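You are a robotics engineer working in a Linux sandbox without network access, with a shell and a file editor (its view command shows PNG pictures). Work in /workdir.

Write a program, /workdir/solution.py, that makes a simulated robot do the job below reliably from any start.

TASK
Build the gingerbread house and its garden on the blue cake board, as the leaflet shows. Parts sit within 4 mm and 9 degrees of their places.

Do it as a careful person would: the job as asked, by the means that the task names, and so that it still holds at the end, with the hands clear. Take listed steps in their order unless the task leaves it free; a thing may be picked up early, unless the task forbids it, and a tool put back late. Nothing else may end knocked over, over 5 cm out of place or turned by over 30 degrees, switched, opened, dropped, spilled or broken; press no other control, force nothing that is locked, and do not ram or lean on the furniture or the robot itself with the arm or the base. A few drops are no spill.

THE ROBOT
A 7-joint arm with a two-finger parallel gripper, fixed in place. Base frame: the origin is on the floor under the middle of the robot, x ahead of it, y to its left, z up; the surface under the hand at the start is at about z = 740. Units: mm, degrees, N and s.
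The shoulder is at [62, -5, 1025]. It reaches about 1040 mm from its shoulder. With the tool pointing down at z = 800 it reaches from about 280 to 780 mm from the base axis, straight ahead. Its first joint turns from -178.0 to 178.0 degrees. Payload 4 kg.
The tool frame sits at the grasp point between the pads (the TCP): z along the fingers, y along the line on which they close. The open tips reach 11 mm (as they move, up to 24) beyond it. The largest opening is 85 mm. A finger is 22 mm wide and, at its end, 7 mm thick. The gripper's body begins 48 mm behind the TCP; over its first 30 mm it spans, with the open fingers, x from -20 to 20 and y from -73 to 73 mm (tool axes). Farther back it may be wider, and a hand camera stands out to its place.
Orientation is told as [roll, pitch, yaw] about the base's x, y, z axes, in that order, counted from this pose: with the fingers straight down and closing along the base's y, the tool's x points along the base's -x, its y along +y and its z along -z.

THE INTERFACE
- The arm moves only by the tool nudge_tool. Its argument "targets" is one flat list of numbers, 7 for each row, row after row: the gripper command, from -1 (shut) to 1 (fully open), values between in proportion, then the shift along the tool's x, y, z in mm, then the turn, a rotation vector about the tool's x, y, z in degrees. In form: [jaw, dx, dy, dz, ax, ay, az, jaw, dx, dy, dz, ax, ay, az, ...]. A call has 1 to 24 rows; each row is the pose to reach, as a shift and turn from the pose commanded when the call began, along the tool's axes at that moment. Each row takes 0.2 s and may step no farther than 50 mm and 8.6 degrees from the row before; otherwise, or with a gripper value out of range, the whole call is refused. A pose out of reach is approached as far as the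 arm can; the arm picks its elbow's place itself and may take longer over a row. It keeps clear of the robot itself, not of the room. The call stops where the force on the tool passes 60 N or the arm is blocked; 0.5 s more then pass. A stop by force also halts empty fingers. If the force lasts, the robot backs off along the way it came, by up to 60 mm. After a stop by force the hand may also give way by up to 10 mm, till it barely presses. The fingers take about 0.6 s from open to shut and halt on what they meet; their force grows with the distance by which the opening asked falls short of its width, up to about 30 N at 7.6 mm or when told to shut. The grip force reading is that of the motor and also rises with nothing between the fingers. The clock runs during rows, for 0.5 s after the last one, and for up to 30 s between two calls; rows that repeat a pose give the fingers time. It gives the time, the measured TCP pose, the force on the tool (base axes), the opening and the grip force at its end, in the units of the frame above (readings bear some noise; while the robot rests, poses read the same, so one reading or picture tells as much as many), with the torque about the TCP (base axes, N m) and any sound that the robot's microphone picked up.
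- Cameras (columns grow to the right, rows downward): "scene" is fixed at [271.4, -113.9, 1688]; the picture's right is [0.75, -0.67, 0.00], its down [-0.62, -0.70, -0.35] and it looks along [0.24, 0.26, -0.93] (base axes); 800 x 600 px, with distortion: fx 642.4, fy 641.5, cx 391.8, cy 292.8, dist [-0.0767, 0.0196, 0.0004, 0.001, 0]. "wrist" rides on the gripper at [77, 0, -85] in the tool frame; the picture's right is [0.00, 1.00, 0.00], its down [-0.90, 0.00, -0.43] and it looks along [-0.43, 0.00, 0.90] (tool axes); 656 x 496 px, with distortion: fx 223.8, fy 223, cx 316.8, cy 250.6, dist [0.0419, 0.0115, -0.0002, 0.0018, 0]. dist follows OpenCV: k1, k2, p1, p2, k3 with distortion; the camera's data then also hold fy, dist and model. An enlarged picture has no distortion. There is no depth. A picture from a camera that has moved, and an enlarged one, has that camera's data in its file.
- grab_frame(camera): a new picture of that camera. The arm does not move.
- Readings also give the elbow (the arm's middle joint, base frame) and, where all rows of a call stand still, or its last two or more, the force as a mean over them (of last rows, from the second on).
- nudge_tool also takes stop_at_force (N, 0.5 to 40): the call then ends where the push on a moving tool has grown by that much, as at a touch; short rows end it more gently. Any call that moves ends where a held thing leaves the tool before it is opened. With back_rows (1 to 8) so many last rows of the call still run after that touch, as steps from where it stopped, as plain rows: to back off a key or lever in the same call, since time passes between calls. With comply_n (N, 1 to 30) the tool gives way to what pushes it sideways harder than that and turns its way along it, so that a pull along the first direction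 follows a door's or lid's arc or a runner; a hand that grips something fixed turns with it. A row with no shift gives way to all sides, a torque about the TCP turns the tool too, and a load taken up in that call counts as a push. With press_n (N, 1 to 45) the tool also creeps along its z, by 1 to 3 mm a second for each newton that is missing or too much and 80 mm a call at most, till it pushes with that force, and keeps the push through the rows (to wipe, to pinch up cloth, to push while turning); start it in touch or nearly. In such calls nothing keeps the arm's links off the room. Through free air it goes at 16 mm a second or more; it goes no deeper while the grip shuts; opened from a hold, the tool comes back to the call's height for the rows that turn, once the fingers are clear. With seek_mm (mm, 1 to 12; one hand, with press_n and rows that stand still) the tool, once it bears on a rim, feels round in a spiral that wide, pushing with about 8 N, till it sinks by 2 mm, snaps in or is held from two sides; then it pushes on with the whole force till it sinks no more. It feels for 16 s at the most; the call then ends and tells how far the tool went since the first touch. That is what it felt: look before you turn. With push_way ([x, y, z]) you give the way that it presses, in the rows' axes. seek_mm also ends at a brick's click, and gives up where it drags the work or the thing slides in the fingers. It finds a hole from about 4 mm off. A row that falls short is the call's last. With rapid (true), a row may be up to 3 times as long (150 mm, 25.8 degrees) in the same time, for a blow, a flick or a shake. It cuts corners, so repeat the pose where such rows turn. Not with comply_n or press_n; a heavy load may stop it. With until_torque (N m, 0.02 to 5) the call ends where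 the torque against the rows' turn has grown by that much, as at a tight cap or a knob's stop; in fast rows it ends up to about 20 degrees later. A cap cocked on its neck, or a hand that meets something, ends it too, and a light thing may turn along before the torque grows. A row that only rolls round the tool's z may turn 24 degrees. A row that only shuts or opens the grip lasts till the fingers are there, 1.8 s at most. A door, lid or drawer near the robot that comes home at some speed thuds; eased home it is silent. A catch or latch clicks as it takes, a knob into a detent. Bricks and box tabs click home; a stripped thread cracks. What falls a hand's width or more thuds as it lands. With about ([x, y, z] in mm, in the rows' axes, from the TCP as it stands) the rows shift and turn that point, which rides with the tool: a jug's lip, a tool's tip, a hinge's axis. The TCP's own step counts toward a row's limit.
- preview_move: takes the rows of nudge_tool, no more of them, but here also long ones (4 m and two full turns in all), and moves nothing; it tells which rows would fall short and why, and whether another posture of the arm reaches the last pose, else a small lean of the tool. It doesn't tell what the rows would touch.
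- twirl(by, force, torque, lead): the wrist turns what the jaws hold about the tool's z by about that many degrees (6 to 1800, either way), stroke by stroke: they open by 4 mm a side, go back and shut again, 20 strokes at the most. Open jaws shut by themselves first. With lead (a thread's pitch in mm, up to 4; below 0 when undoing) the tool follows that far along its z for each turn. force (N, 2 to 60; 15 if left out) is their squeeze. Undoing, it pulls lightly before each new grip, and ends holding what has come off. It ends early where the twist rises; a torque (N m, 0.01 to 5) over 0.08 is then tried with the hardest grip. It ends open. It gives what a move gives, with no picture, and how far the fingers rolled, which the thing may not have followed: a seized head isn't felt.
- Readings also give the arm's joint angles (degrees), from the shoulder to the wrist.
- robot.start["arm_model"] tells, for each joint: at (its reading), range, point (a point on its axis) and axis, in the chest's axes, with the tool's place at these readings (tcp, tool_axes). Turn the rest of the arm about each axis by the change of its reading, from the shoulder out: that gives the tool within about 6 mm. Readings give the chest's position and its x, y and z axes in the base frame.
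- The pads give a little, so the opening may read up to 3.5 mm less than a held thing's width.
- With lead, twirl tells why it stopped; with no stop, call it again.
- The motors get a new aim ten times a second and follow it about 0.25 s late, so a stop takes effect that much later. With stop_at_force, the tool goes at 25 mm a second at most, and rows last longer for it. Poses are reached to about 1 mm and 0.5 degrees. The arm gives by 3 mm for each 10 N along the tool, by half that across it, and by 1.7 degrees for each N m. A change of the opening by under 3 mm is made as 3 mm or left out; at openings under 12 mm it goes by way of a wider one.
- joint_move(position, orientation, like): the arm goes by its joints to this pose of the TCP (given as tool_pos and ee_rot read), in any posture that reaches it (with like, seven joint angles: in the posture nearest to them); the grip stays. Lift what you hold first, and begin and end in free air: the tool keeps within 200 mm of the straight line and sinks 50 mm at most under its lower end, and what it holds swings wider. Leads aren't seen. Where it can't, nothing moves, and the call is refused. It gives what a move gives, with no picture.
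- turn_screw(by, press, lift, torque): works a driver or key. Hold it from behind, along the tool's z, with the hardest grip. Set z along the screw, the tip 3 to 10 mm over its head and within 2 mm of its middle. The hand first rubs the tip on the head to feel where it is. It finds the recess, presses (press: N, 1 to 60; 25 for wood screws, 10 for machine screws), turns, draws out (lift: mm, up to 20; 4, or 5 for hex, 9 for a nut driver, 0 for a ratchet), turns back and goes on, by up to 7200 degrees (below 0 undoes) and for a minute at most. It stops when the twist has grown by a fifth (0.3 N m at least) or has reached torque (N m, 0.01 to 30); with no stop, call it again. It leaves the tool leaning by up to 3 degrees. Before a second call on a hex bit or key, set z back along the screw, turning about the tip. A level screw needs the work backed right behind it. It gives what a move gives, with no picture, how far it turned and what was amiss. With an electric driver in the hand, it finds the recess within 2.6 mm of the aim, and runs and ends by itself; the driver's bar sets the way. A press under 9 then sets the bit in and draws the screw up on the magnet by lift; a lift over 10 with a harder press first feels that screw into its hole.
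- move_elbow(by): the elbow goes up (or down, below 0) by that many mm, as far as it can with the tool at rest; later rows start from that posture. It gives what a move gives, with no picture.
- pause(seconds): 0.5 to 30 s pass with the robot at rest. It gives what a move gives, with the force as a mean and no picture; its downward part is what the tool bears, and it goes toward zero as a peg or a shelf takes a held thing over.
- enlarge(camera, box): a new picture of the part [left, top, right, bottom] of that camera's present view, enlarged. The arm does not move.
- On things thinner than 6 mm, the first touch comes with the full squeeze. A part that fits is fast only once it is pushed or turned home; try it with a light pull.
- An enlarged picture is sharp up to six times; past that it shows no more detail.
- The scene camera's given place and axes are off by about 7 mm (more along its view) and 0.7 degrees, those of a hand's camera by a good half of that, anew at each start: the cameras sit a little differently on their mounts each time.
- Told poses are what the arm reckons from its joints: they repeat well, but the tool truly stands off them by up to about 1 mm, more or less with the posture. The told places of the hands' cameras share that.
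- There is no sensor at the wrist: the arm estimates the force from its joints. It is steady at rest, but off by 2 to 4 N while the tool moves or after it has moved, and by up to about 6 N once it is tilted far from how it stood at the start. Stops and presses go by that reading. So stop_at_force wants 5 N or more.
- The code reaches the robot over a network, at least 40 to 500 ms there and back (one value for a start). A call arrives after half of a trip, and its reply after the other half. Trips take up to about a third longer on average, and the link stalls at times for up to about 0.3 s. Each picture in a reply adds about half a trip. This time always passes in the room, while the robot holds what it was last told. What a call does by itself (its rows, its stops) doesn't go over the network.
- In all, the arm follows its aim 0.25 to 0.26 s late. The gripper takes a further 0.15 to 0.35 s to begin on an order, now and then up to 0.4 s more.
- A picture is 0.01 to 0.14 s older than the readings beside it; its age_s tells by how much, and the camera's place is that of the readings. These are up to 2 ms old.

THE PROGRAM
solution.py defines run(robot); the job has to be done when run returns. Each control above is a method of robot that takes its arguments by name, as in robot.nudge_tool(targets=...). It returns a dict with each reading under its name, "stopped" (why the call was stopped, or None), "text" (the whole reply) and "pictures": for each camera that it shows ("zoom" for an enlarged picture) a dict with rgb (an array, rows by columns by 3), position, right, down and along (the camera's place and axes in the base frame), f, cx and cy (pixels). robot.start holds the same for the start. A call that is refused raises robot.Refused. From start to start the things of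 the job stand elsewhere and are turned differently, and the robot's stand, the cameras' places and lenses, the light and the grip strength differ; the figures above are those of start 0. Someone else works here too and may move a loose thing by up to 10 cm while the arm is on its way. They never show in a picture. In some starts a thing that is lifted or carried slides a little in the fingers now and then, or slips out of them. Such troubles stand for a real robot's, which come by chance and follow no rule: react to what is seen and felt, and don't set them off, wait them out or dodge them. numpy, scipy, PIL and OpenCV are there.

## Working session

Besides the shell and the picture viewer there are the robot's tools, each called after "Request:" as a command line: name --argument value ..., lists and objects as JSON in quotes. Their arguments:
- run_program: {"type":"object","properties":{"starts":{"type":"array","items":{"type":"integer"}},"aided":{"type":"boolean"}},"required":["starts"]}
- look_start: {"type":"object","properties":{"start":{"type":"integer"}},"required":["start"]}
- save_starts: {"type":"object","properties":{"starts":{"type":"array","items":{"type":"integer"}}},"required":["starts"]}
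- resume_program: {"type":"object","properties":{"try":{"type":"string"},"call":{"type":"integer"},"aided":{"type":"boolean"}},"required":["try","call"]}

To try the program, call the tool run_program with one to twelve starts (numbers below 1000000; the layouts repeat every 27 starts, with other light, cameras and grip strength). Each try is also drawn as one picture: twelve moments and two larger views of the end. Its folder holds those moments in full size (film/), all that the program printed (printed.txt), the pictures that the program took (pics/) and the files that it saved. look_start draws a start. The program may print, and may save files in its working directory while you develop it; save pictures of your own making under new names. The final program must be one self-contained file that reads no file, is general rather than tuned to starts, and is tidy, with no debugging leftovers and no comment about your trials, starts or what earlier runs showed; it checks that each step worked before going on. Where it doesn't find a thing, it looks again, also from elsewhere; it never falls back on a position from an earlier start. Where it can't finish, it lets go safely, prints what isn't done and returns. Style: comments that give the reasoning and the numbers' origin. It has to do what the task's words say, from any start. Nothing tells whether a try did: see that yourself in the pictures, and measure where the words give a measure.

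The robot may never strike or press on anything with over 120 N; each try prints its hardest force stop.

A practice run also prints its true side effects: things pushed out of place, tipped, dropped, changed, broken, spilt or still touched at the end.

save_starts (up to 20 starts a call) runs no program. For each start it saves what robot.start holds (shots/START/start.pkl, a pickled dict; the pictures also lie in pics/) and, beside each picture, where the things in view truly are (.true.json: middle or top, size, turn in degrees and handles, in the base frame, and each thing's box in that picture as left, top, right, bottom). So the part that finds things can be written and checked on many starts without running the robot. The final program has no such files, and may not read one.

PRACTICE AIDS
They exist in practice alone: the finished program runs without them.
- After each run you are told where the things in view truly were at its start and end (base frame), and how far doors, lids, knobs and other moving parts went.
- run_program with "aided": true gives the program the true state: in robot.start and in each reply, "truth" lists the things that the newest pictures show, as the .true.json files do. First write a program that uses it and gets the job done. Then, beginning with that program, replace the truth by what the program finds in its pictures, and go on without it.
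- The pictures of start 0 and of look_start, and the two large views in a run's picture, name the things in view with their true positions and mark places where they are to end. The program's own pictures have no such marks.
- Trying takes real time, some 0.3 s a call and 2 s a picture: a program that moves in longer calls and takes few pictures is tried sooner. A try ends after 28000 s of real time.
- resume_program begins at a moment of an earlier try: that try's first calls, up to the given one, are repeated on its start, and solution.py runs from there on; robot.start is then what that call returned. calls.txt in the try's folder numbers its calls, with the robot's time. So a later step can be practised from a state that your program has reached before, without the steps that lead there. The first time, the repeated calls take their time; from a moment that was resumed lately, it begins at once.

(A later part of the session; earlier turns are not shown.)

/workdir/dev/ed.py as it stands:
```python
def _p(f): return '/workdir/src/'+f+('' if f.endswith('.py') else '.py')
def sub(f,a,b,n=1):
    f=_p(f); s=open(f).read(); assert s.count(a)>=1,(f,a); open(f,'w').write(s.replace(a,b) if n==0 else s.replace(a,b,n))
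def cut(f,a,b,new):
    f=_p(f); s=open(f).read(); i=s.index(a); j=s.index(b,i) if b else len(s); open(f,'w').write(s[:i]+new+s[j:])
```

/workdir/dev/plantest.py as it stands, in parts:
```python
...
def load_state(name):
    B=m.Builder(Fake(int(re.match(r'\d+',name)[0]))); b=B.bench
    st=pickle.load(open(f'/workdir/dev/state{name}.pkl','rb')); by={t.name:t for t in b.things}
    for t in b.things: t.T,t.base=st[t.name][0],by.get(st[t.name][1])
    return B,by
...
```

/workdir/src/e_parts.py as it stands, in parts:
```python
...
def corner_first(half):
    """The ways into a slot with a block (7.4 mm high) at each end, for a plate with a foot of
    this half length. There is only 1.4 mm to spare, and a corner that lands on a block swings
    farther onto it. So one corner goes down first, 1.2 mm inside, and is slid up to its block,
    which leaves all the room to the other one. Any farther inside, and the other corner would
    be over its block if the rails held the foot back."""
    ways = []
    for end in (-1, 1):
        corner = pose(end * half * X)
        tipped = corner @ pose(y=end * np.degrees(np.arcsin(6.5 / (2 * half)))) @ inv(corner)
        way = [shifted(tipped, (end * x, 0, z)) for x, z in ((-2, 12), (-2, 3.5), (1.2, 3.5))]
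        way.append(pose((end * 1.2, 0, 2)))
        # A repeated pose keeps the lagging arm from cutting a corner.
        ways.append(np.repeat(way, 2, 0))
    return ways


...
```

```bash
cd /workdir && cat > /tmp/e.py <<'EOF'
import sys; sys.path.insert(0,'/workdir/dev')
from ed import *
sub('e_parts.py','''So one corner goes down first, 1.2 mm inside, and is slid up to its block,
    which leaves all the room to the other one. Any farther inside, and the other corner would
    be over its block if the rails held the foot back."""''','''So one corner goes down first, 2 mm inside, and is slid up to its block,
    which leaves all the room to the other one."""''')
EOF
python /tmp/e.py; cat build.py; for d in runs/0[2-4]*_start*; do [ -f $d/log.txt ] && grep -v "   arm" $d/log.txt | grep -B6 -E "SETBACK .*(isn't where it was|slipped|held thing left)" | grep -E "MOVED|SETBACK" | tail -4 | sed "s|^|${d:5} |" ; done | cut -c1-150 | tail -60
```

```text
import sys,glob,re
final='final' in sys.argv
out=[]
for f in sorted(glob.glob('/workdir/src/*.py')):
    if f.endswith('z_dev.py') and final: continue
    L=[l for l in open(f).read().split('\n') if not (l.rstrip().endswith('# DEV') and (final or re.match(r'from \w+ import \*',l)))]
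    out.append('\n'.join(L).strip('\n'))
open(sys.argv[-1] if sys.argv[-1].endswith('.py') and len(sys.argv)>1 else '/workdir/solution.py','w').write('\n\n\n'.join(out)+'\n')
021_start3 [159/19] MOVED gingerbread door gable [299.0, 509.0, 807.0] -45.00 5 pic 20
021_start3 [162/21] SETBACK left side piece it isn't where it was
022_start22 [231/26] SETBACK left roof the arm was stopped: stopped in row 5: the held thing left the tool; the commanded pose is now the measured one
022_start3 [215/22] MOVED gingerbread side piece [362.0, 508.0, 785.0] -135.00 0 pic 26
022_start3 [222/24] SETBACK right side piece it isn't where it was
022_start7 [325/28] MOVED gingerbread chimney [484.0, 401.0, 768.0] -39.00 0 pic 40
022_start7 [325/28] SETBACK chimney it isn't where it was
024_start44 [711/108] SETBACK yellow lollipop it isn't where it was
026_start27 [704/113] SETBACK left fence it isn't where it was
033_start71 [912/160] SETBACK yellow lollipop it isn't where it was
035_start55 [268/49] MOVED gingerbread roof piece [389.0, 376.0, 762.0] 47.00 0 pic 37
035_start55 [268/50] SETBACK right roof it isn't where it was
036_start67 [463/71] SETBACK red lollipop the arm was stopped: stopped in row 1: the held thing left the tool; the commanded pose is now the measured 
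039_start81 [289/53] MOVED gingerbread roof piece [426.0, -65.0, 762.0] 4.00 0 pic 40
039_start81 [289/54] SETBACK left roof it has slipped out of the fingers
039_start99 [263/48] SETBACK right side piece it isn't where it was
040_start109 [278/51] MOVED gingerbread roof piece [389.0, 377.0, 762.0] 44.00 0 pic 37
040_start109 [278/51] SETBACK right roof it isn't where it was
042_start200 [259/45] MOVED gingerbread roof piece [467.0, 51.0, 762.0] 3.00 0 pic 37
042_start200 [259/45] SETBACK right roof it isn't where it was
042_start204 [438/77] SETBACK yellow lollipop the arm was stopped: stopped in row 5: the held thing left the tool; the commanded pose is now the measu
042_start205 [452/70] SETBACK red lollipop it isn't where it was
044_start207 [426/75] SETBACK yellow lollipop it isn't where it was
046_start213 [326/59] MOVED gingerbread chimney [422.0, 444.0, 768.0] -41.00 0 pic 42
046_start213 [326/59] SETBACK chimney it isn't where it was
046_start217 [290/53] MOVED gingerbread roof piece [375.0, 359.0, 762.0] 46.00 0 pic 37
046_start217 [290/53] SETBACK right roof it isn't where it was
```

```bash
cd /workdir; ls; wc -l src/*.py; cat build.py; cat src/a_geom.py | head -60
```

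```text
bak
build.py
data
dev
dump.py
holds
mosaic.py
pics
replay.py
runs
shots
solution.py
src
start0
   318 src/a_geom.py
   147 src/b_models.py
   406 src/c_vision.py
   202 src/d_arm.py
   226 src/e_parts.py
   220 src/f_bench.py
   449 src/g_finder.py
   185 src/h_planner.py
   254 src/i_builder.py
    92 src/z_dev.py
  2499 total
import sys,glob,re
final='final' in sys.argv
out=[]
for f in sorted(glob.glob('/workdir/src/*.py')):
    if f.endswith('z_dev.py') and final: continue
    L=[l for l in open(f).read().split('\n') if not (l.rstrip().endswith('# DEV') and (final or re.match(r'from \w+ import \*',l)))]
    out.append('\n'.join(L).strip('\n'))
open(sys.argv[-1] if sys.argv[-1].endswith('.py') and len(sys.argv)>1 else '/workdir/solution.py','w').write('\n\n\n'.join(out)+'\n')
import collections
import contextlib
import copy
import itertools
from functools import lru_cache

import cv2
import numpy as np
from scipy.spatial.transform import Rotation

# ------------------------------------------------------------------ poses
# A pose is a 4 x 4 matrix; lengths are in mm and angles in degrees.

X, Y, Z = np.eye(3)


def pose(at=(0, 0, 0), x=0, y=0, z=0):
    """The pose at a point, turned about z, then its own y, then its own x."""
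    T = np.eye(4)
    T[:3, :3] = Rotation.from_euler("ZYX", [z, y, x], degrees=True).as_matrix()
    T[:3, 3] = at
    return T


def twist(v):
    """The pose of a shift v[:3] and a rotation vector v[3:]."""
    T = np.eye(4)
    T[:3, :3] = Rotation.from_rotvec(v[3:], degrees=True).as_matrix()
    T[:3, 3] = v[:3]
    return T


def untwist(T):
    return np.r_[T[:3, 3], Rotation.from_matrix(T[:3, :3]).as_rotvec(degrees=True)]


def inv(T):
    return np.linalg.inv(T)


def apply(T, points):
    """Points carried by one pose, or by each of a stack of poses."""
    moved = np.asarray(points, float) @ np.swapaxes(T[..., :3, :3], -1, -2)
    return moved + (T[:3, 3] if T.ndim == 2 else T[..., None, :3, 3])


def shifted(T, by):
    T = T.copy()
    T[..., :3, 3] += by
    return T


def unit(v):
    return v / np.linalg.norm(v, axis=-1, keepdims=True).clip(1e-9)


def angle(a, b):
    return np.degrees(np.arccos(np.clip(np.sum(unit(a) * unit(b), -1), -1, 1)))
```

```bash
cd /workdir; cat src/i_builder.py
```

```text
from h_planner import *  # DEV

# ------------------------------------------------------------------ building

TOUCH = 8.0        # N; the force reading itself wanders by up to 4 N while the arm moves
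HOLDING = 0.45     # N; empty fingers read 0.3 N at most, and a gentle grip may relax to under 1 N
TRIES = 16         # moves, setbacks and recoveries allowed for one part


class Builder:
    def __init__(self, robot):
        self.arm = Arm(robot)
        self.bench = Bench(self.arm)
        self.finder, self.planner = Finder(self.bench), Planner(self.bench)
        self.jolted = False       # the held part may have shifted in the fingers
        self.doubts = collections.Counter()
        self.checked = False      # nothing has been touched since the last look at everything

    def take(self, part, grip):
        """Check on a part from just before it, and pick it up."""
        arm, bench = self.arm, self.bench
        arm.asked = grip.wide
        bench.travel(part.T @ grip.T @ STANDOFF)
        view = bench.look(bounds(part.solid, part.T, 15))
        seen = self.finder.confirm(part, view)
        log("take", true_off(part, part.T))  # DEV
        show("take " + part.name, [view], [(part.solid, part.T)])  # DEV
        if not seen:
            part.base = None
            raise Setback("it isn't where it was")
        tool = part.T @ grip.T
        bench.grip, part.base = grip, None
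        self.jolted = self.checked = False
        arm.follow([tool @ STANDOFF @ pose(15 * Z), tool], 10, stop_at_force=TOUCH)
        if not arm.pinch(grip.width, grip.contact.steps, grip.contact.firm):
            raise Setback("the fingers didn't close on it")
        bench.held, bench.trued = part, False
        bench.gripped = bench.in_hand = inv(arm.T) @ part.T

    def target(self, part, move):
        """Where the part is to go. If it has to fit other parts, it follows them as they stand, 55 mm up."""
        place = move.place
        if move.base is self.bench.board and part.guides:
            offsets = [apply(inv(move.base.T) @ g.T, 55 * Z) - apply(g.goal, 55 * Z) for g in part.guides]
            place = shifted(place, np.mean(offsets, 0).clip(-2.5, 2.5) * part.follows)
        return move.base.T @ place

    def aim(self, part, move, height):
        """The tool's pose that has the held part so high over its place."""
        return shifted(self.target(part, move), height * Z) @ inv(self.bench.in_hand)

    def sight(self, part, move):
        """Measure the held part and its place in one picture, so that the camera's errors cancel."""
        bench, finder = self.bench, self.finder
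        place = move.base.T @ move.place
        view = bench.look(np.r_[bounds(part.solid, place, 25), bounds(part.solid, self.arm.T @ bench.in_hand)])
        seen = finder.check_hold(view)
        if self.arm.squeeze < HOLDING:
            raise Setback("it has slipped out of the fingers")
        # A part that can't be made out is taken anew, unless that has been tried before.
        if not seen and move.base is bench.board and self.doubts[part] < 2:
            show("put " + part.name, [view], [], bench)  # DEV
            self.doubts[part] += 1
            self.jolted = True
            raise Setback("it doesn't sit in the fingers as it did")
        if move.base is bench.board:
            if not finder.check_board(view, place):
                raise Setback("the board isn't where it was")
            for guide in part.guides:
                finder.confirm(guide, view, (0.7, 0.25, 0.2, 0.25, 0.2, 0.25), 0.8)
        show("put " + part.name, [view], [(BOARD, bench.board.T)] + [(p.solid, p.T) for p in part.guides], bench)  # DEV

    def probe(self, part, move):
        """Put a lollipop's stick 8 mm into its socket, and see that it has gone in. One that
        stands on the rim pushes the head up through the fingers with too little force to be felt."""
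        arm, bench = self.arm, self.bench
        if not bench.trued:
            raise Setback("it has shifted in the fingers")
        arm.follow([self.aim(part, move, SOCKET_TOP - 8)], 6, stop_at_force=TOUCH)
        self.check_push()
        if not bench.trued:
            self.jolted = True
            raise Setback("it has missed its socket")

    def look_at_load(self):
        bench = self.bench
        return bench.look(bounds(bench.held.solid, self.arm.T @ bench.in_hand, 15))

    def check_push(self):
        view = self.look_at_load()
        self.finder.check_hold(view, pushed=True)
        show("push", [view], [], self.bench)  # DEV

    def put(self, part, move):
        """Bring the held part down on its place, looking on the way, and see how it stands there."""
        arm, bench = self.arm, self.bench
        high, low = part.kind.stages
        planting = move.base is bench.board and part.kind.round
        if planting:
            bench.travel(bench.backdrop(self.aim(part, move, high)))
            self.finder.true_stick(self.look_at_load())
        bench.travel(self.aim(part, move, high))
        self.sight(part, move)
        heights = [high - 2, low]
        for _ in range(3):
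            arm.follow([self.aim(part, move, h) for h in heights], 10, stop_at_force=TOUCH)
            self.sight(part, move)
            distance, turn = apart(arm.T @ bench.in_hand, shifted(self.target(part, move), low * Z))
            log("off by", distance, turn)  # DEV
            if distance < 2 and turn < 2:
                break
            heights = [low]
        path = [self.aim(part, move, low - 1)]
        if planting:
            arm.follow(path, 6, stop_at_force=TOUCH)
            self.probe(part, move)
            path = []
        elif move.base is bench.board:
            path += list(self.planner.entry(part, self.target(part, move)))
        try:
            arm.follow([*path, self.aim(part, move, 0.3)], 6, stop_at_force=TOUCH)
        except Setback:
            # A touch this near to the seat is only the part arriving there.
            if apart(arm.T, self.aim(part, move, 0))[0] > 3:
                raise
        part.T = arm.T @ bench.in_hand
        log("seated", *part.kind.error(part.T, move.base.T @ move.place))  # DEV
        self.let_go()
        self.finder.study(part, [bench.look(bounds(part.solid, part.T, 25))])
        log("left", *part.kind.error(part.T, move.base.T @ move.place), true_err(part, bench))  # DEV

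    def let_go(self):
        arm, bench = self.arm, self.bench
        arm.jaw(bench.grip.wide)
        bench.held = bench.grip = None
        arm.follow([arm.aim @ STANDOFF], 15)

    def recover(self):
        """After a setback: get the hand clear, and see how things stand."""
        arm, bench = self.arm, self.bench
        if bench.held:
            # The arm stops where a part falls out. If it hasn't, the part was never lifted.
            last = arm.T @ bench.in_hand if arm.stopped else bench.held.T
            if arm.stopped:
                self.jolted = True
                self.check_push()
            arm.send([arm.aim])
            if arm.squeeze < HOLDING:
                bench.held.last, bench.held.T = last, None
                self.let_go()
        elif bench.grip:
            self.let_go()
        self.finder.take_stock()
        self.checked = not bench.held

    def locate(self, part):
        if part.T is None:
            self.finder.seek(part)
        if part.base is not part.holder:
            self.finder.study(part)

    def carry(self, part, move):
        if not move:
            raise Setback(f"no grip can move the {part.name}")
        # A grip that has been tried is a little less welcome the next time.
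        self.planner.failures[part, move.grip] += 1
        if not self.bench.held:
            self.take(part, move.grip)
        self.put(part, move)

    def advance(self, part):
        """Make the next move with a part that isn't known to be in its place."""
        bench, planner = self.bench, self.planner
        if not bench.held:
            self.locate(part)
        blocker = planner.blocker(part)
        if bench.held:
            # Put down, it can be measured well and be taken anew.
            due = part is self.undone()[0] and not (self.jolted or blocker)
            self.carry(part, due and planner.plan(part) or planner.aside(part))
        elif not bench.in_place(part):
            move = None if blocker else planner.plan(part)
            other = blocker or planner.hindrance(part, move.cost)
            if other is None:
                self.carry(part, move)
            else:
                self.locate(other)
                if not bench.in_place(other):
                    self.carry(other, planner.aside(other))
        if bench.in_place(part):
            part.base = bench.board

    def undone(self):
        bench = self.bench
        return [p for p in bench.parts if p.base is not bench.board or not bench.in_place(p)]

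    def survey(self):
        for attempt in range(3):
            try:
                return self.finder.survey()
            except Setback as trouble:
                log("SETBACK survey", trouble)  # DEV
                if attempt == 2:
                    raise
                print(f"looking again: {trouble}")

    def build(self):
        """Work through the leaflet's steps, always on the first part that isn't in its place.
        The job is done when a last look from above, with the hand clear, finds none."""
        self.survey()
        if MODE != "full": return {"survey": survey_only, "lolli": lolli_test}[MODE](self)  # DEV
        tries, shaken = collections.Counter(), False
        while self.undone() or not self.checked:
            part = self.bench.held or next(iter(self.undone()), None)
            tries[part] += 1
            if tries[part] > TRIES:
                raise Setback("too many setbacks")
            try:
                if shaken or part is None:
                    self.recover()
                    shaken = False
                else:
                    self.advance(part)
            except Setback as trouble:
                print(f"{part.name if part else 'last look'}: {trouble}")
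                log("SETBACK", part and part.name, trouble)  # DEV
                shaken = True

    def give_up(self):
        """Put down what is in the hand, if need be just where it is, and move the hand up."""
        arm, bench = self.arm, self.bench
        if bench.held:
            with contextlib.suppress(Setback):
                self.carry(bench.held, self.planner.aside(bench.held))
        if bench.held:
            lowest = apply(arm.T, bench.moving_points())[:, 2].min()
            with contextlib.suppress(Setback):
                arm.follow([shifted(arm.aim, (TABLE_TOP - lowest) * Z)], 6, stop_at_force=TOUCH)
        with contextlib.suppress(Setback):
            if bench.grip:
                self.let_go()
            arm.follow([arm.chain.drawn_in(shifted(arm.aim, 80 * Z))])


def run(robot):
    robot = Tape(robot) if type(robot).__name__ not in ("Replay", "Fake") else robot  # DEV
    builder = Builder(robot)
    _state["builder"], _state["bench"] = builder, builder.bench  # DEV
    try:
        builder.build()
        print("All parts are in their places.")
    except Setback as trouble:
        builder.give_up()
        print(f"Stopped: {trouble}. Not in place: {', '.join(p.name for p in builder.undone())}.")
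```

```bash
cd /workdir; sed -n 60,400p src/a_geom.py; cat src/b_models.py
```

```text
def apart(A, B):
    """The distance and the turn between two poses."""
    v = untwist(inv(A) @ B)
    return np.linalg.norm(v[:3]), np.linalg.norm(v[3:])


def heading(T):
    return np.degrees(np.arctan2(T[1, 0], T[0, 0]))


def between(A, B, share):
    """The pose so far along the straight line and the shortest turn from A to B."""
    return A @ twist(untwist(inv(A) @ B) * share)


# ------------------------------------------------------------------ solids

class Shape:
    """An outline in x-z, drawn out to y = +-half, or spun round z if half is None.

    It gives signed distances (for clearance and for what hides what) and the
    edges that a camera would see (for fitting to pictures).
    """

    def __init__(self, outline, half, colour, at=None):
        P = np.array(outline, float)
        if np.sum(P[:, 0] * np.roll(P[:, 1], -1) - P[:, 1] * np.roll(P[:, 0], -1)) < 0:
            P = P[::-1]
        self.outline, self.half, self.colour = P, half, colour
        self.T = np.eye(4) if at is None else at
        self.back = inv(self.T)
        (x0, z0), (x1, z1) = P.min(0), P.max(0)
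        self.low = np.array([-x1, -x1, z0] if half is None else [x0, -half, z0])
        self.high = np.array([x1, x1 if half is None else half, z1])
        self.corners = apply(self.T, list(itertools.product(*zip(self.low, self.high))))
        self.sides = np.roll(P, -1, 0) - P
        self.normals = unit(self.sides[:, ::-1] * [1, -1])
        self.cell = max(0.2, np.ptp(P, axis=0).max() / 500)
        self._field = None
        self._sample_edges(max(1.5, np.ptp(P, axis=0).max() / 70))

    def moved(self, T):
        other = copy.copy(self)
        other.T, other.back, other.corners = T @ self.T, inv(T @ self.T), apply(T, self.corners)
        return other

    def _sample_edges(self, step):
        P, N = self.outline, self.normals
        counts = np.maximum(1, np.round(np.linalg.norm(self.sides, axis=1) / step)).astype(int)
        side = np.repeat(np.arange(len(P)), counts)
        share = np.concatenate([(np.arange(n) + 0.5) / n for n in counts])
        self.rim, self.rim_normals = P[side] + self.sides[side] * share[:, None], N[side]
        sharp = np.sum(N * np.roll(N, 1, 0), 1) < 0.9

        def lift(v, y=0.0):
            return np.c_[v[:, 0], np.full(len(v), y), v[:, 1]]

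        # Each entry: points, tangents, the normals of the two faces that meet
        # there, and whether they meet sharply enough to show as a crease.
        edges = []
        if self.half is None:
            for i in np.flatnonzero(sharp & (P[:, 0] > 0.5)):
                n = max(12, int(2 * np.pi * P[i, 0] / step))
                R = Rotation.from_euler("z", np.arange(n)[:, None] * 2 * np.pi / n)
                p, a, b = lift(np.array([P[i], N[i - 1], N[i]]))
                edges.append((R.apply(p), R.apply(Y), R.apply(a), R.apply(b), np.ones(n, bool)))
        else:
            n = len(side)
            for s in (-1, 1):
                edges.append((lift(self.rim, s * self.half), lift(unit(self.sides[side])),
                              lift(N[side]), np.tile(s * Y, (n, 1)), np.ones(n, bool)))
            n = max(2, int(2 * self.half / step))
            for y in ((np.arange(n) + 0.5) / n * 2 - 1) * (self.half - 0.5):
                edges.append((lift(P, y), np.tile(Y, (len(P), 1)), lift(np.roll(N, 1, 0)), lift(N), sharp))
        self.edges = [np.concatenate(c) for c in zip(*edges)]

    def _flat_distance(self, u):
        """Signed distance to the outline, from a raster with a 3 mm margin."""
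        origin = self.outline.min(0) - 3
        if self._field is None:
            outline = self.outline
            if self.half is None:
                outline = np.where((outline[:, :1] < 0.01) & (X[:2] > 0), -10.0, outline)
            w, h = ((np.ptp(self.outline, axis=0) + 6) / self.cell).astype(int) + 1
            mask = np.zeros((h, w), np.uint8)
            cv2.fillPoly(mask, [np.round((outline - origin) / self.cell * 16).astype(np.int32)], 1, shift=4)
            outside, inside = (cv2.distanceTransform(m, cv2.DIST_L2, 5) for m in (1 - mask, mask))
            self._field = (outside - np.maximum(inside - 1, 0)) * self.cell
        g = (u - origin) / self.cell
        k = np.clip(np.round(g), 0, np.array(self._field.shape[::-1]) - 1).astype(int)
        beyond = np.maximum(np.linalg.norm(g - k, axis=-1) - 1, 0) * self.cell
        return self._field[k[..., 1], k[..., 0]] + beyond

    def local_distance(self, p):
        if self.half is None:
            return self._flat_distance(np.stack([np.hypot(p[..., 0], p[..., 1]), p[..., 2]], -1))
        a, b = self._flat_distance(p[..., ::2]), np.abs(p[..., 1]) - self.half
        return np.where((a > 0) & (b > 0), np.hypot(a, b), np.maximum(a, b))

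    def hides(self, points, eye, depth):
        """Whether the line from each point to the eye goes over depth into the shape."""
        p = apply(self.back, points)
        d = apply(self.back, eye) - p
        length = np.linalg.norm(d, axis=1)
        d = d / length[:, None] + 1e-9
        grow = max(0.0, -depth)
        a, b = (self.low - grow - p) / d, (self.high + grow - p) / d
        near, far = np.minimum(a, b).max(1).clip(0.5), np.minimum(np.maximum(a, b).min(1), length)
        hidden = far > near
        i = np.flatnonzero(hidden)
        if len(i):
            n = int(np.clip((far - near)[i].max() / 1.5, 6, 40))
            s = near[i, None] + (far - near)[i, None] * (np.arange(n) + 0.5) / n
            hidden[i] = self.local_distance(p[i, None] + s[..., None] * d[i, None]).min(1) < -depth
        return hidden

    def contour(self, eye):
        """Edge points facing the eye, their outward normals across the line of sight, and
        which of them lie on the silhouette; all in the body's frame. The normals are
        shortened as much as the edges are by the view."""
        e = apply(self.back, eye)
        p, m, rim = self._straight_edges(e)
        if self.half is None:
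            q, n = self._round_edges(e)
            p, m, rim = np.r_[p, q], np.r_[m, n], np.r_[rim, np.ones(len(q), bool)]
        return apply(self.T, p), m @ self.T[:3, :3].T, rim

    def _straight_edges(self, e):
        if not self.edges:
            return np.zeros((0, 3)), np.zeros((0, 3)), np.zeros(0, bool)
        p, t, a, b, sharp = self.edges
        ray = unit(e - p)
        fa, fb = np.sum(a * ray, 1), np.sum(b * ray, 1)
        rim = fa * fb < 0
        m = np.cross(t, ray)
        # A crease beside a face seen at a grazing angle can't be told from the
        # silhouette next to it, and an edge seen end on has no direction.
        keep = (rim | (sharp & (np.minimum(fa, fb) > 0.12))) & (np.linalg.norm(m, axis=1) > 0.2)
        m = m * np.where(np.sum(m * (a + b), 1) < 0, -1, 1)[:, None]
        return p[keep], m[keep], rim[keep]

    def _round_edges(self, e):
        (r, z), (nr, nz) = self.rim.T, self.rim_normals.T
        c = (nr * r - nz * (e[2] - z)) / (nr * np.hypot(e[0], e[1]) + 1e-9)
        ok = (np.abs(c) < 1) & (r > 0.3)
        turn = np.arctan2(e[1], e[0]) + np.r_[np.arccos(c[ok]), -np.arccos(c[ok])]
        r, z, nr, nz = (np.tile(v[ok], 2) for v in (r, z, nr, nz))
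        return (np.c_[r * np.cos(turn), r * np.sin(turn), z],
                np.c_[nr * np.cos(turn), nr * np.sin(turn), nz])

    def facets(self):
        """Flat polygons that together cover the shape from any side, in the body's frame."""
        if self.half is None:
            rings = [[(r * c, r * s, z) for r, z in self.outline] for c, s in arc((0, 0), 1, 0, 180, 8)]
            return [apply(self.T, ring + [(-x, -y, z) for x, y, z in ring[::-1]]) for ring in rings]
        a, b = (apply(self.T, np.insert(self.outline, 1, y, 1)) for y in (-self.half, self.half))
        return [a, b, *np.stack([a, np.roll(a, 1, 0), np.roll(b, 1, 0), b], 1)]

    def skin(self, step):
        """Points all over the surface, about step apart, in the body's frame."""
        rim = np.concatenate([p + np.arange(0, 1, 1 / np.ceil(np.linalg.norm(d) / step + 1e-9))[:, None] * d
                              for p, d in zip(self.outline, self.sides)])
        rim = rim[np.sort(np.unique(np.round(rim / step * 2), axis=0, return_index=True)[1])]
        if self.half is None:
            points = [(r * np.cos(a), r * np.sin(a), z) for r, z in rim
                      for a in np.linspace(0, 2 * np.pi, int(2 * np.pi * r / step) + 3, endpoint=False)]
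        else:
            ys = np.linspace(-self.half, self.half, int(2 * self.half / step) + 2)
            grid = np.mgrid[self.low[0] + step / 2:self.high[0]:step, self.low[2] + step / 2:self.high[2]:step]
            grid = grid.reshape(2, -1).T
            face = grid[self._flat_distance(grid) < -step / 3]
            points = [(x, y, z) for x, z in rim for y in ys] + [(x, y, z) for x, z in face for y in ys[[0, -1]]]
        return apply(self.T, points)


class Ball(Shape):
    def __init__(self, radius, colour, at=None):
        super().__init__(arc((0, 0), radius, -90, 90, 16), None, colour, at)
        self.radius, self.edges = radius, []

    def _round_edges(self, e):
        way, lean = unit(e), self.radius / np.linalg.norm(e)
        u = unit(np.cross(way, [0.3, 0.5, 0.8]))
        a = np.linspace(0, 2 * np.pi, 48, endpoint=False)[:, None]
        n = lean * way + np.sqrt(1 - lean ** 2) * (np.cos(a) * u + np.sin(a) * np.cross(way, u))
        return self.radius * n, n


def arc(centre, radius, start, end, n):
    a = np.radians(np.linspace(start, end, n + 1))
    return list(np.array(centre) + radius * np.c_[np.cos(a), np.sin(a)])


def mirrored(right):
    """A whole outline from its right half, given from the bottom to the top."""
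    return [tuple(p) for p in right] + [(-x, z) for x, z in right[::-1] if x > 1e-6]


def block(x0, x1, y0, y1, z0, z1, colour):
    return Shape([(x0, z0), (x1, z0), (x1, z1), (x0, z1)], (y1 - y0) / 2, colour, pose((0, (y0 + y1) / 2, 0)))


class Solid:
    """A rigid set of shapes."""

    def __init__(self, shapes):
        self.shapes = shapes
        corners = np.concatenate([s.corners for s in shapes])
        self.low, self.high = corners.min(0), corners.max(0)
        self.middle = (self.low + self.high) / 2
        self.radius = np.linalg.norm(self.high - self.middle)

    def distance(self, points, cap):
        """Signed distance of points in the solid's frame, or cap where it is more."""
        d = np.full(points.shape[:-1], float(cap))
        near = np.all((points > self.low - cap) & (points < self.high + cap), -1)
        if near.any():
            p = points[near]
            best = np.full(len(p), float(cap))
            for s in self.shapes:
                i = np.all((p > s.corners.min(0) - cap) & (p < s.corners.max(0) + cap), 1)
                if i.any():
                    best[i] = np.minimum(best[i], s.local_distance(apply(s.back, p[i])))
            d[near] = best
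        return d

    def hides(self, points, eye, depth):
        way = unit(eye - points)
        along = np.sum((self.middle - points) * way, 1).clip(0)
        miss = np.linalg.norm(points + way * along[:, None] - self.middle, axis=1)
        i = np.flatnonzero(miss < self.radius + max(0, -depth))
        hidden = np.zeros(len(points), bool)
        for s in self.shapes if len(i) else []:
            hidden[i] |= s.hides(points[i], eye, depth)
        return hidden

    @lru_cache(maxsize=None)
    def skin(self, step):
        """Surface points and their colours."""
        sets = [s.skin(step) for s in self.shapes]
        points = np.concatenate(sets)
        colours = np.concatenate([np.full(len(p), s.colour) for p, s in zip(sets, self.shapes)])
        outer = self.distance(points, 1) > -0.8
        return points[outer], colours[outer]

    @lru_cache(maxsize=None)
    def patches(self, count):
        """So many points spread evenly over the surface, with their normals and colours."""
        points, colours = self.skin(max(1.0, self.radius / 40))
        chosen = np.random.default_rng(0).permutation(len(points))[:count]
        points = points[chosen]
        slope = [self.distance(points + 0.6 * way, 3) - self.distance(points - 0.6 * way, 3) for way in (X, Y, Z)]
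        return points, unit(np.transpose(slope)), colours[chosen]


def joined(things):
    """One solid made of several (solid, pose) pairs."""
    return Solid([s.moved(T) for solid, T in things for s in solid.shapes])
from a_geom import *  # DEV

# ------------------------------------------------------------------ the hand

PAD = 7.0          # a finger's thickness at its end
LINK = 57.1        # the length of the links on which a finger swings


def tip(opening):
    """How far the finger tips reach past the TCP: 11 mm when open, 24 when shut."""
    return 0.94 * np.sqrt(LINK ** 2 - (opening / 2 - 5.2) ** 2) - 29.6


def link(a, b, radius):
    """The outline of a bar with round ends."""
    way = np.degrees(np.arctan2(b[1] - a[1], b[0] - a[0]))
    return arc(a, radius, way + 90, way + 270, 4) + arc(b, radius, way - 90, way + 90, 4)


@lru_cache(maxsize=None)
def fingers(opening):
    """Both fingers with their four-bar linkages, in the tool frame."""
    y, z = opening / 2, tip(opening)
    swing = 33.4 - np.degrees(np.arcsin((y - 5.2) / LINK))
    knee = arc((30.6, -83.1), 31.8, swing, swing, 1)[0]
    pad = [(-11, z - 37.5), (11, z - 37.5), *arc((7, z - 4), 4, 0, 90, 3), *arc((-7, z - 4), 4, 90, 180, 3)]
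    back = [(y + 5, z - 5), (y + 13, z - 5), (y + 15, z - 36), (y + 27, z - 45), (y + 25, z - 56), (y + 5, z - 46)]
    bars = ((back, 7.5), (link((y + 7.8, z - 44.4), (12.7, -76.6), 6.5), 18.5),
            (link((y + 25.7, z - 50.9), knee, 6.5), 13.5), (link(knee, (30.6, -83.1), 8), 13.5))
    shapes = []
    for side in (-1, 1):
        shapes.append(Shape(pad, PAD / 2, None, pose((0, side * (y + PAD / 2), 0))))
        shapes += [Shape(outline, half, None, pose(z=90 * side)) for outline, half in bars]
    return Solid(shapes)


# The gripper's base, the wrist, the hand camera and the module behind it.
WRIST = Solid([
    Shape([(0, -66), (20, -66), (39, -80), (39, -145), (48, -150), (48, -330), (0, -330)], None, None),
    block(35, 103, -20, 20, -125, -76, None),
    block(35, 80, -48, 48, -175, -140, None),
])
WRIST_LENGTH = 310     # from the TCP to the middle of the wrist
CAMERA = (77, 0, -85)


@lru_cache(maxsize=None)
def finger_tips(opening):
    """Points on the rims of the pads' ends."""
    rim = [*arc((7, -4), 4, 0, 90, 2), (3.5, 0), (0, 0), (11, -9), (11, -14), (11, -19)]
    return np.array([(sx * x, sy * (opening / 2 + y), tip(opening) + z)
                     for x, z in rim for y in (0, PAD / 2, PAD) for sx in (-1, 1) for sy in (-1, 1)])


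@lru_cache(maxsize=None)
def hand_points(opening):
    return np.r_[fingers(opening).skin(5)[0], WRIST.skin(12)[0]]


# ------------------------------------------------------------------ the kit
# Sizes are those of the kit's parts. A plate's frame is at the middle of its foot,
# with z up and y through its thickness.

THICK = 7.0
TABLE_TOP = 740.0
SOCKET_TOP = 14.4


def plate(right, colour="ginger"):
    return Solid([Shape(mirrored(right), THICK / 2, colour)])


def rails(at, half, colour):
    """Two chamfered rails that leave 0.55 mm on each side of a plate."""
    profile = [(4.05, 0), (7.6, 0), (7.6, 9.3), (5.5, 9.3), (4.05, 7.5)]
    return [Shape(profile, half, colour, at @ pose(z=turn)) for turn in (90, -90)]


def stops(at, x):
    """The two blocks that close a slot's ends."""
    return [block(x, x + 2.35, -7.55, 7.55, 0, 7.4, "white").moved(at @ pose(z=turn)) for turn in (0, 180)]


def socket(at, colour):
    return [Shape([(2.8, 0), (7.7, 0), (6.5, SOCKET_TOP), (3.9, SOCKET_TOP), (2.8, 10.7)], None, colour, at)]


# Places on the board: its frame is at the middle of its top, y from the garden to the house.
HOUSE = pose((0, 52, 0))
FRONT, BACK = (HOUSE @ pose((0, y, 0)) for y in (-39, 39))
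WALLS = [HOUSE @ pose((x, 0, 0), z=90) for x in (-44, 44)]
TREE = pose((-88, -32, 0))
FIGURE_SLOT = pose((82, -30, 0))
FENCE_SLOTS = [pose((x, -98, 0)) for x in (-72, 72)]
SOCKETS = [pose((x, -58, 0)) for x in (-24, 24)]

BOARD_THICK = 14.0
BOARD_TOP = TABLE_TOP + BOARD_THICK
# The slab's rim is rounded, so that its upper edge shows 1.7 mm under the top.
BOARD = Solid([block(-129.7, 129.7, -117.2, 117.2, -BOARD_THICK, -1.7, "blue"),
               block(-127, 127, -114.5, 114.5, -2, 0, "edgeless")] + sum(
    [rails(at, 32.9, "white") + stops(at, 52.4) for at in (FRONT, BACK)]
    + [rails(at, 24.8, "white") for at in WALLS]
    + [rails(TREE @ pose((x, 0, 0)), 10.35, "white") for x in (-18.55, 18.55)] + [stops(TREE, 30.4)]
    + [rails(FIGURE_SLOT, 18.7, "white") + stops(FIGURE_SLOT, 20.3)]
    + [rails(at, 31.9, "white") + stops(at, 33.4) for at in FENCE_SLOTS]
    + [socket(at, "white") for at in SOCKETS], []))

# The two holders: frames at the middle of their tops, x along their length.
HOLDER_THICK = 10.0
HOLDER_SLAB = block(-162.5, 162.5, -67.5, 67.5, -HOLDER_THICK, 0, "wood")
SLOTS = [pose((45 * k, 0, 0), z=90) for k in range(-3, 4)]
FENCE_RESTS = [pose((x, 0, 0), z=90) for x in (-140, -98)]
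ROOF_RESTS = [pose((x, 0, 0)) for x in (-35, 57)]
STICK_RESTS = [pose((135, y, 0)) for y in (-46, 46)]
SLOTTED = Solid([HOLDER_SLAB] + sum([rails(at, 32, "wood") for at in SLOTS], []))
FLAT = Solid([HOLDER_SLAB] + sum([rails(at, 30, "wood") for at in FENCE_RESTS]
                                 + [socket(at, "wood") for at in STICK_RESTS], []))

# The room that the leaflet takes up: an A3 card that leans back by 27 degrees on its stand.
# Its frame is at the middle of its lower edge, y away from the reader.
LEAFLET = Solid([Shape([(-3, 0), (195, 0), (140, 272), (130, 272)], 218, None, pose(z=90))])

GABLE = [(50, 0), (50, 48.4), (59.2, 55.0), (66.5, 64.3), (62.8, 66.7), (57.3, 61.2), (0, 106)]
TIERS = [(29, 0), (29, 11.5), (19.6, 28.2), (24.3, 28.2), (14.7, 47.4), (18.8, 47.4)]
PITCH = 38.0       # of the gables' slopes
STICK = 57.0       # from the middle of a lollipop's head to the end of its stick

WINDOW = plate(GABLE)
DOOR = plate(arc((0, 34.2), 13.1, 90, 0, 6) + [(13.1, 0)] + GABLE)
SIDE = plate([(34.5, 0), (34.5, 62)])
FORKED = plate(TIERS + [(9.8, 66), (6.1, 66), (4.15, 62.4), (4.15, 34), (0, 34)], "green")
POINTED = plate([(0, 35.7), (4.15, 35.7), (4.15, 3.6), (6.1, 0)] + TIERS + [(0.3, 86)], "green")
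FIGURE = plate([(0, 19), (5.4, 0), (18.9, 0), (18.9, 11), (11, 29), (11, 36)] + arc((20.3, 40.7), 4.7, -90, 90, 6)
               + [(5, 47.5)] + arc((0, 56.8), 11, -50, 90, 8))
FENCE = plate([(32, 0), (32, 26.4), (24, 33.2), (16, 26.4), (8, 33.2), (0, 26.4)])
ROOF = Solid([block(-34.6, 34.6, -54, 54, 0, THICK, "ginger"),
              Shape([(0, 7), (8.9, 7), (8.7, 19), (7.4, 22.5), (4.5, 25.3), (0, 25.3)], None, "red")])
CHIMNEY = Solid([Shape(mirrored([(0, 12.3), (15.9, 0), (15.9, 33.3)]), 10.9, "ginger"),
                 block(-16.2, 16.2, -11.2, 11.2, 33.3, 36.5, "white")])


def lollipop(colour):
    """Its frame is at the middle of the head, with the stick along -z."""
    band = Shape([(0, -2.6), (11, -2.6), (11, 2.6), (0, 2.6)], None, colour)
    stick = Shape([(0, -STICK), (2, -STICK), (2, -9), (0, -9)], None, "white")
    return Solid([Ball(10.1, colour), band, stick])
```

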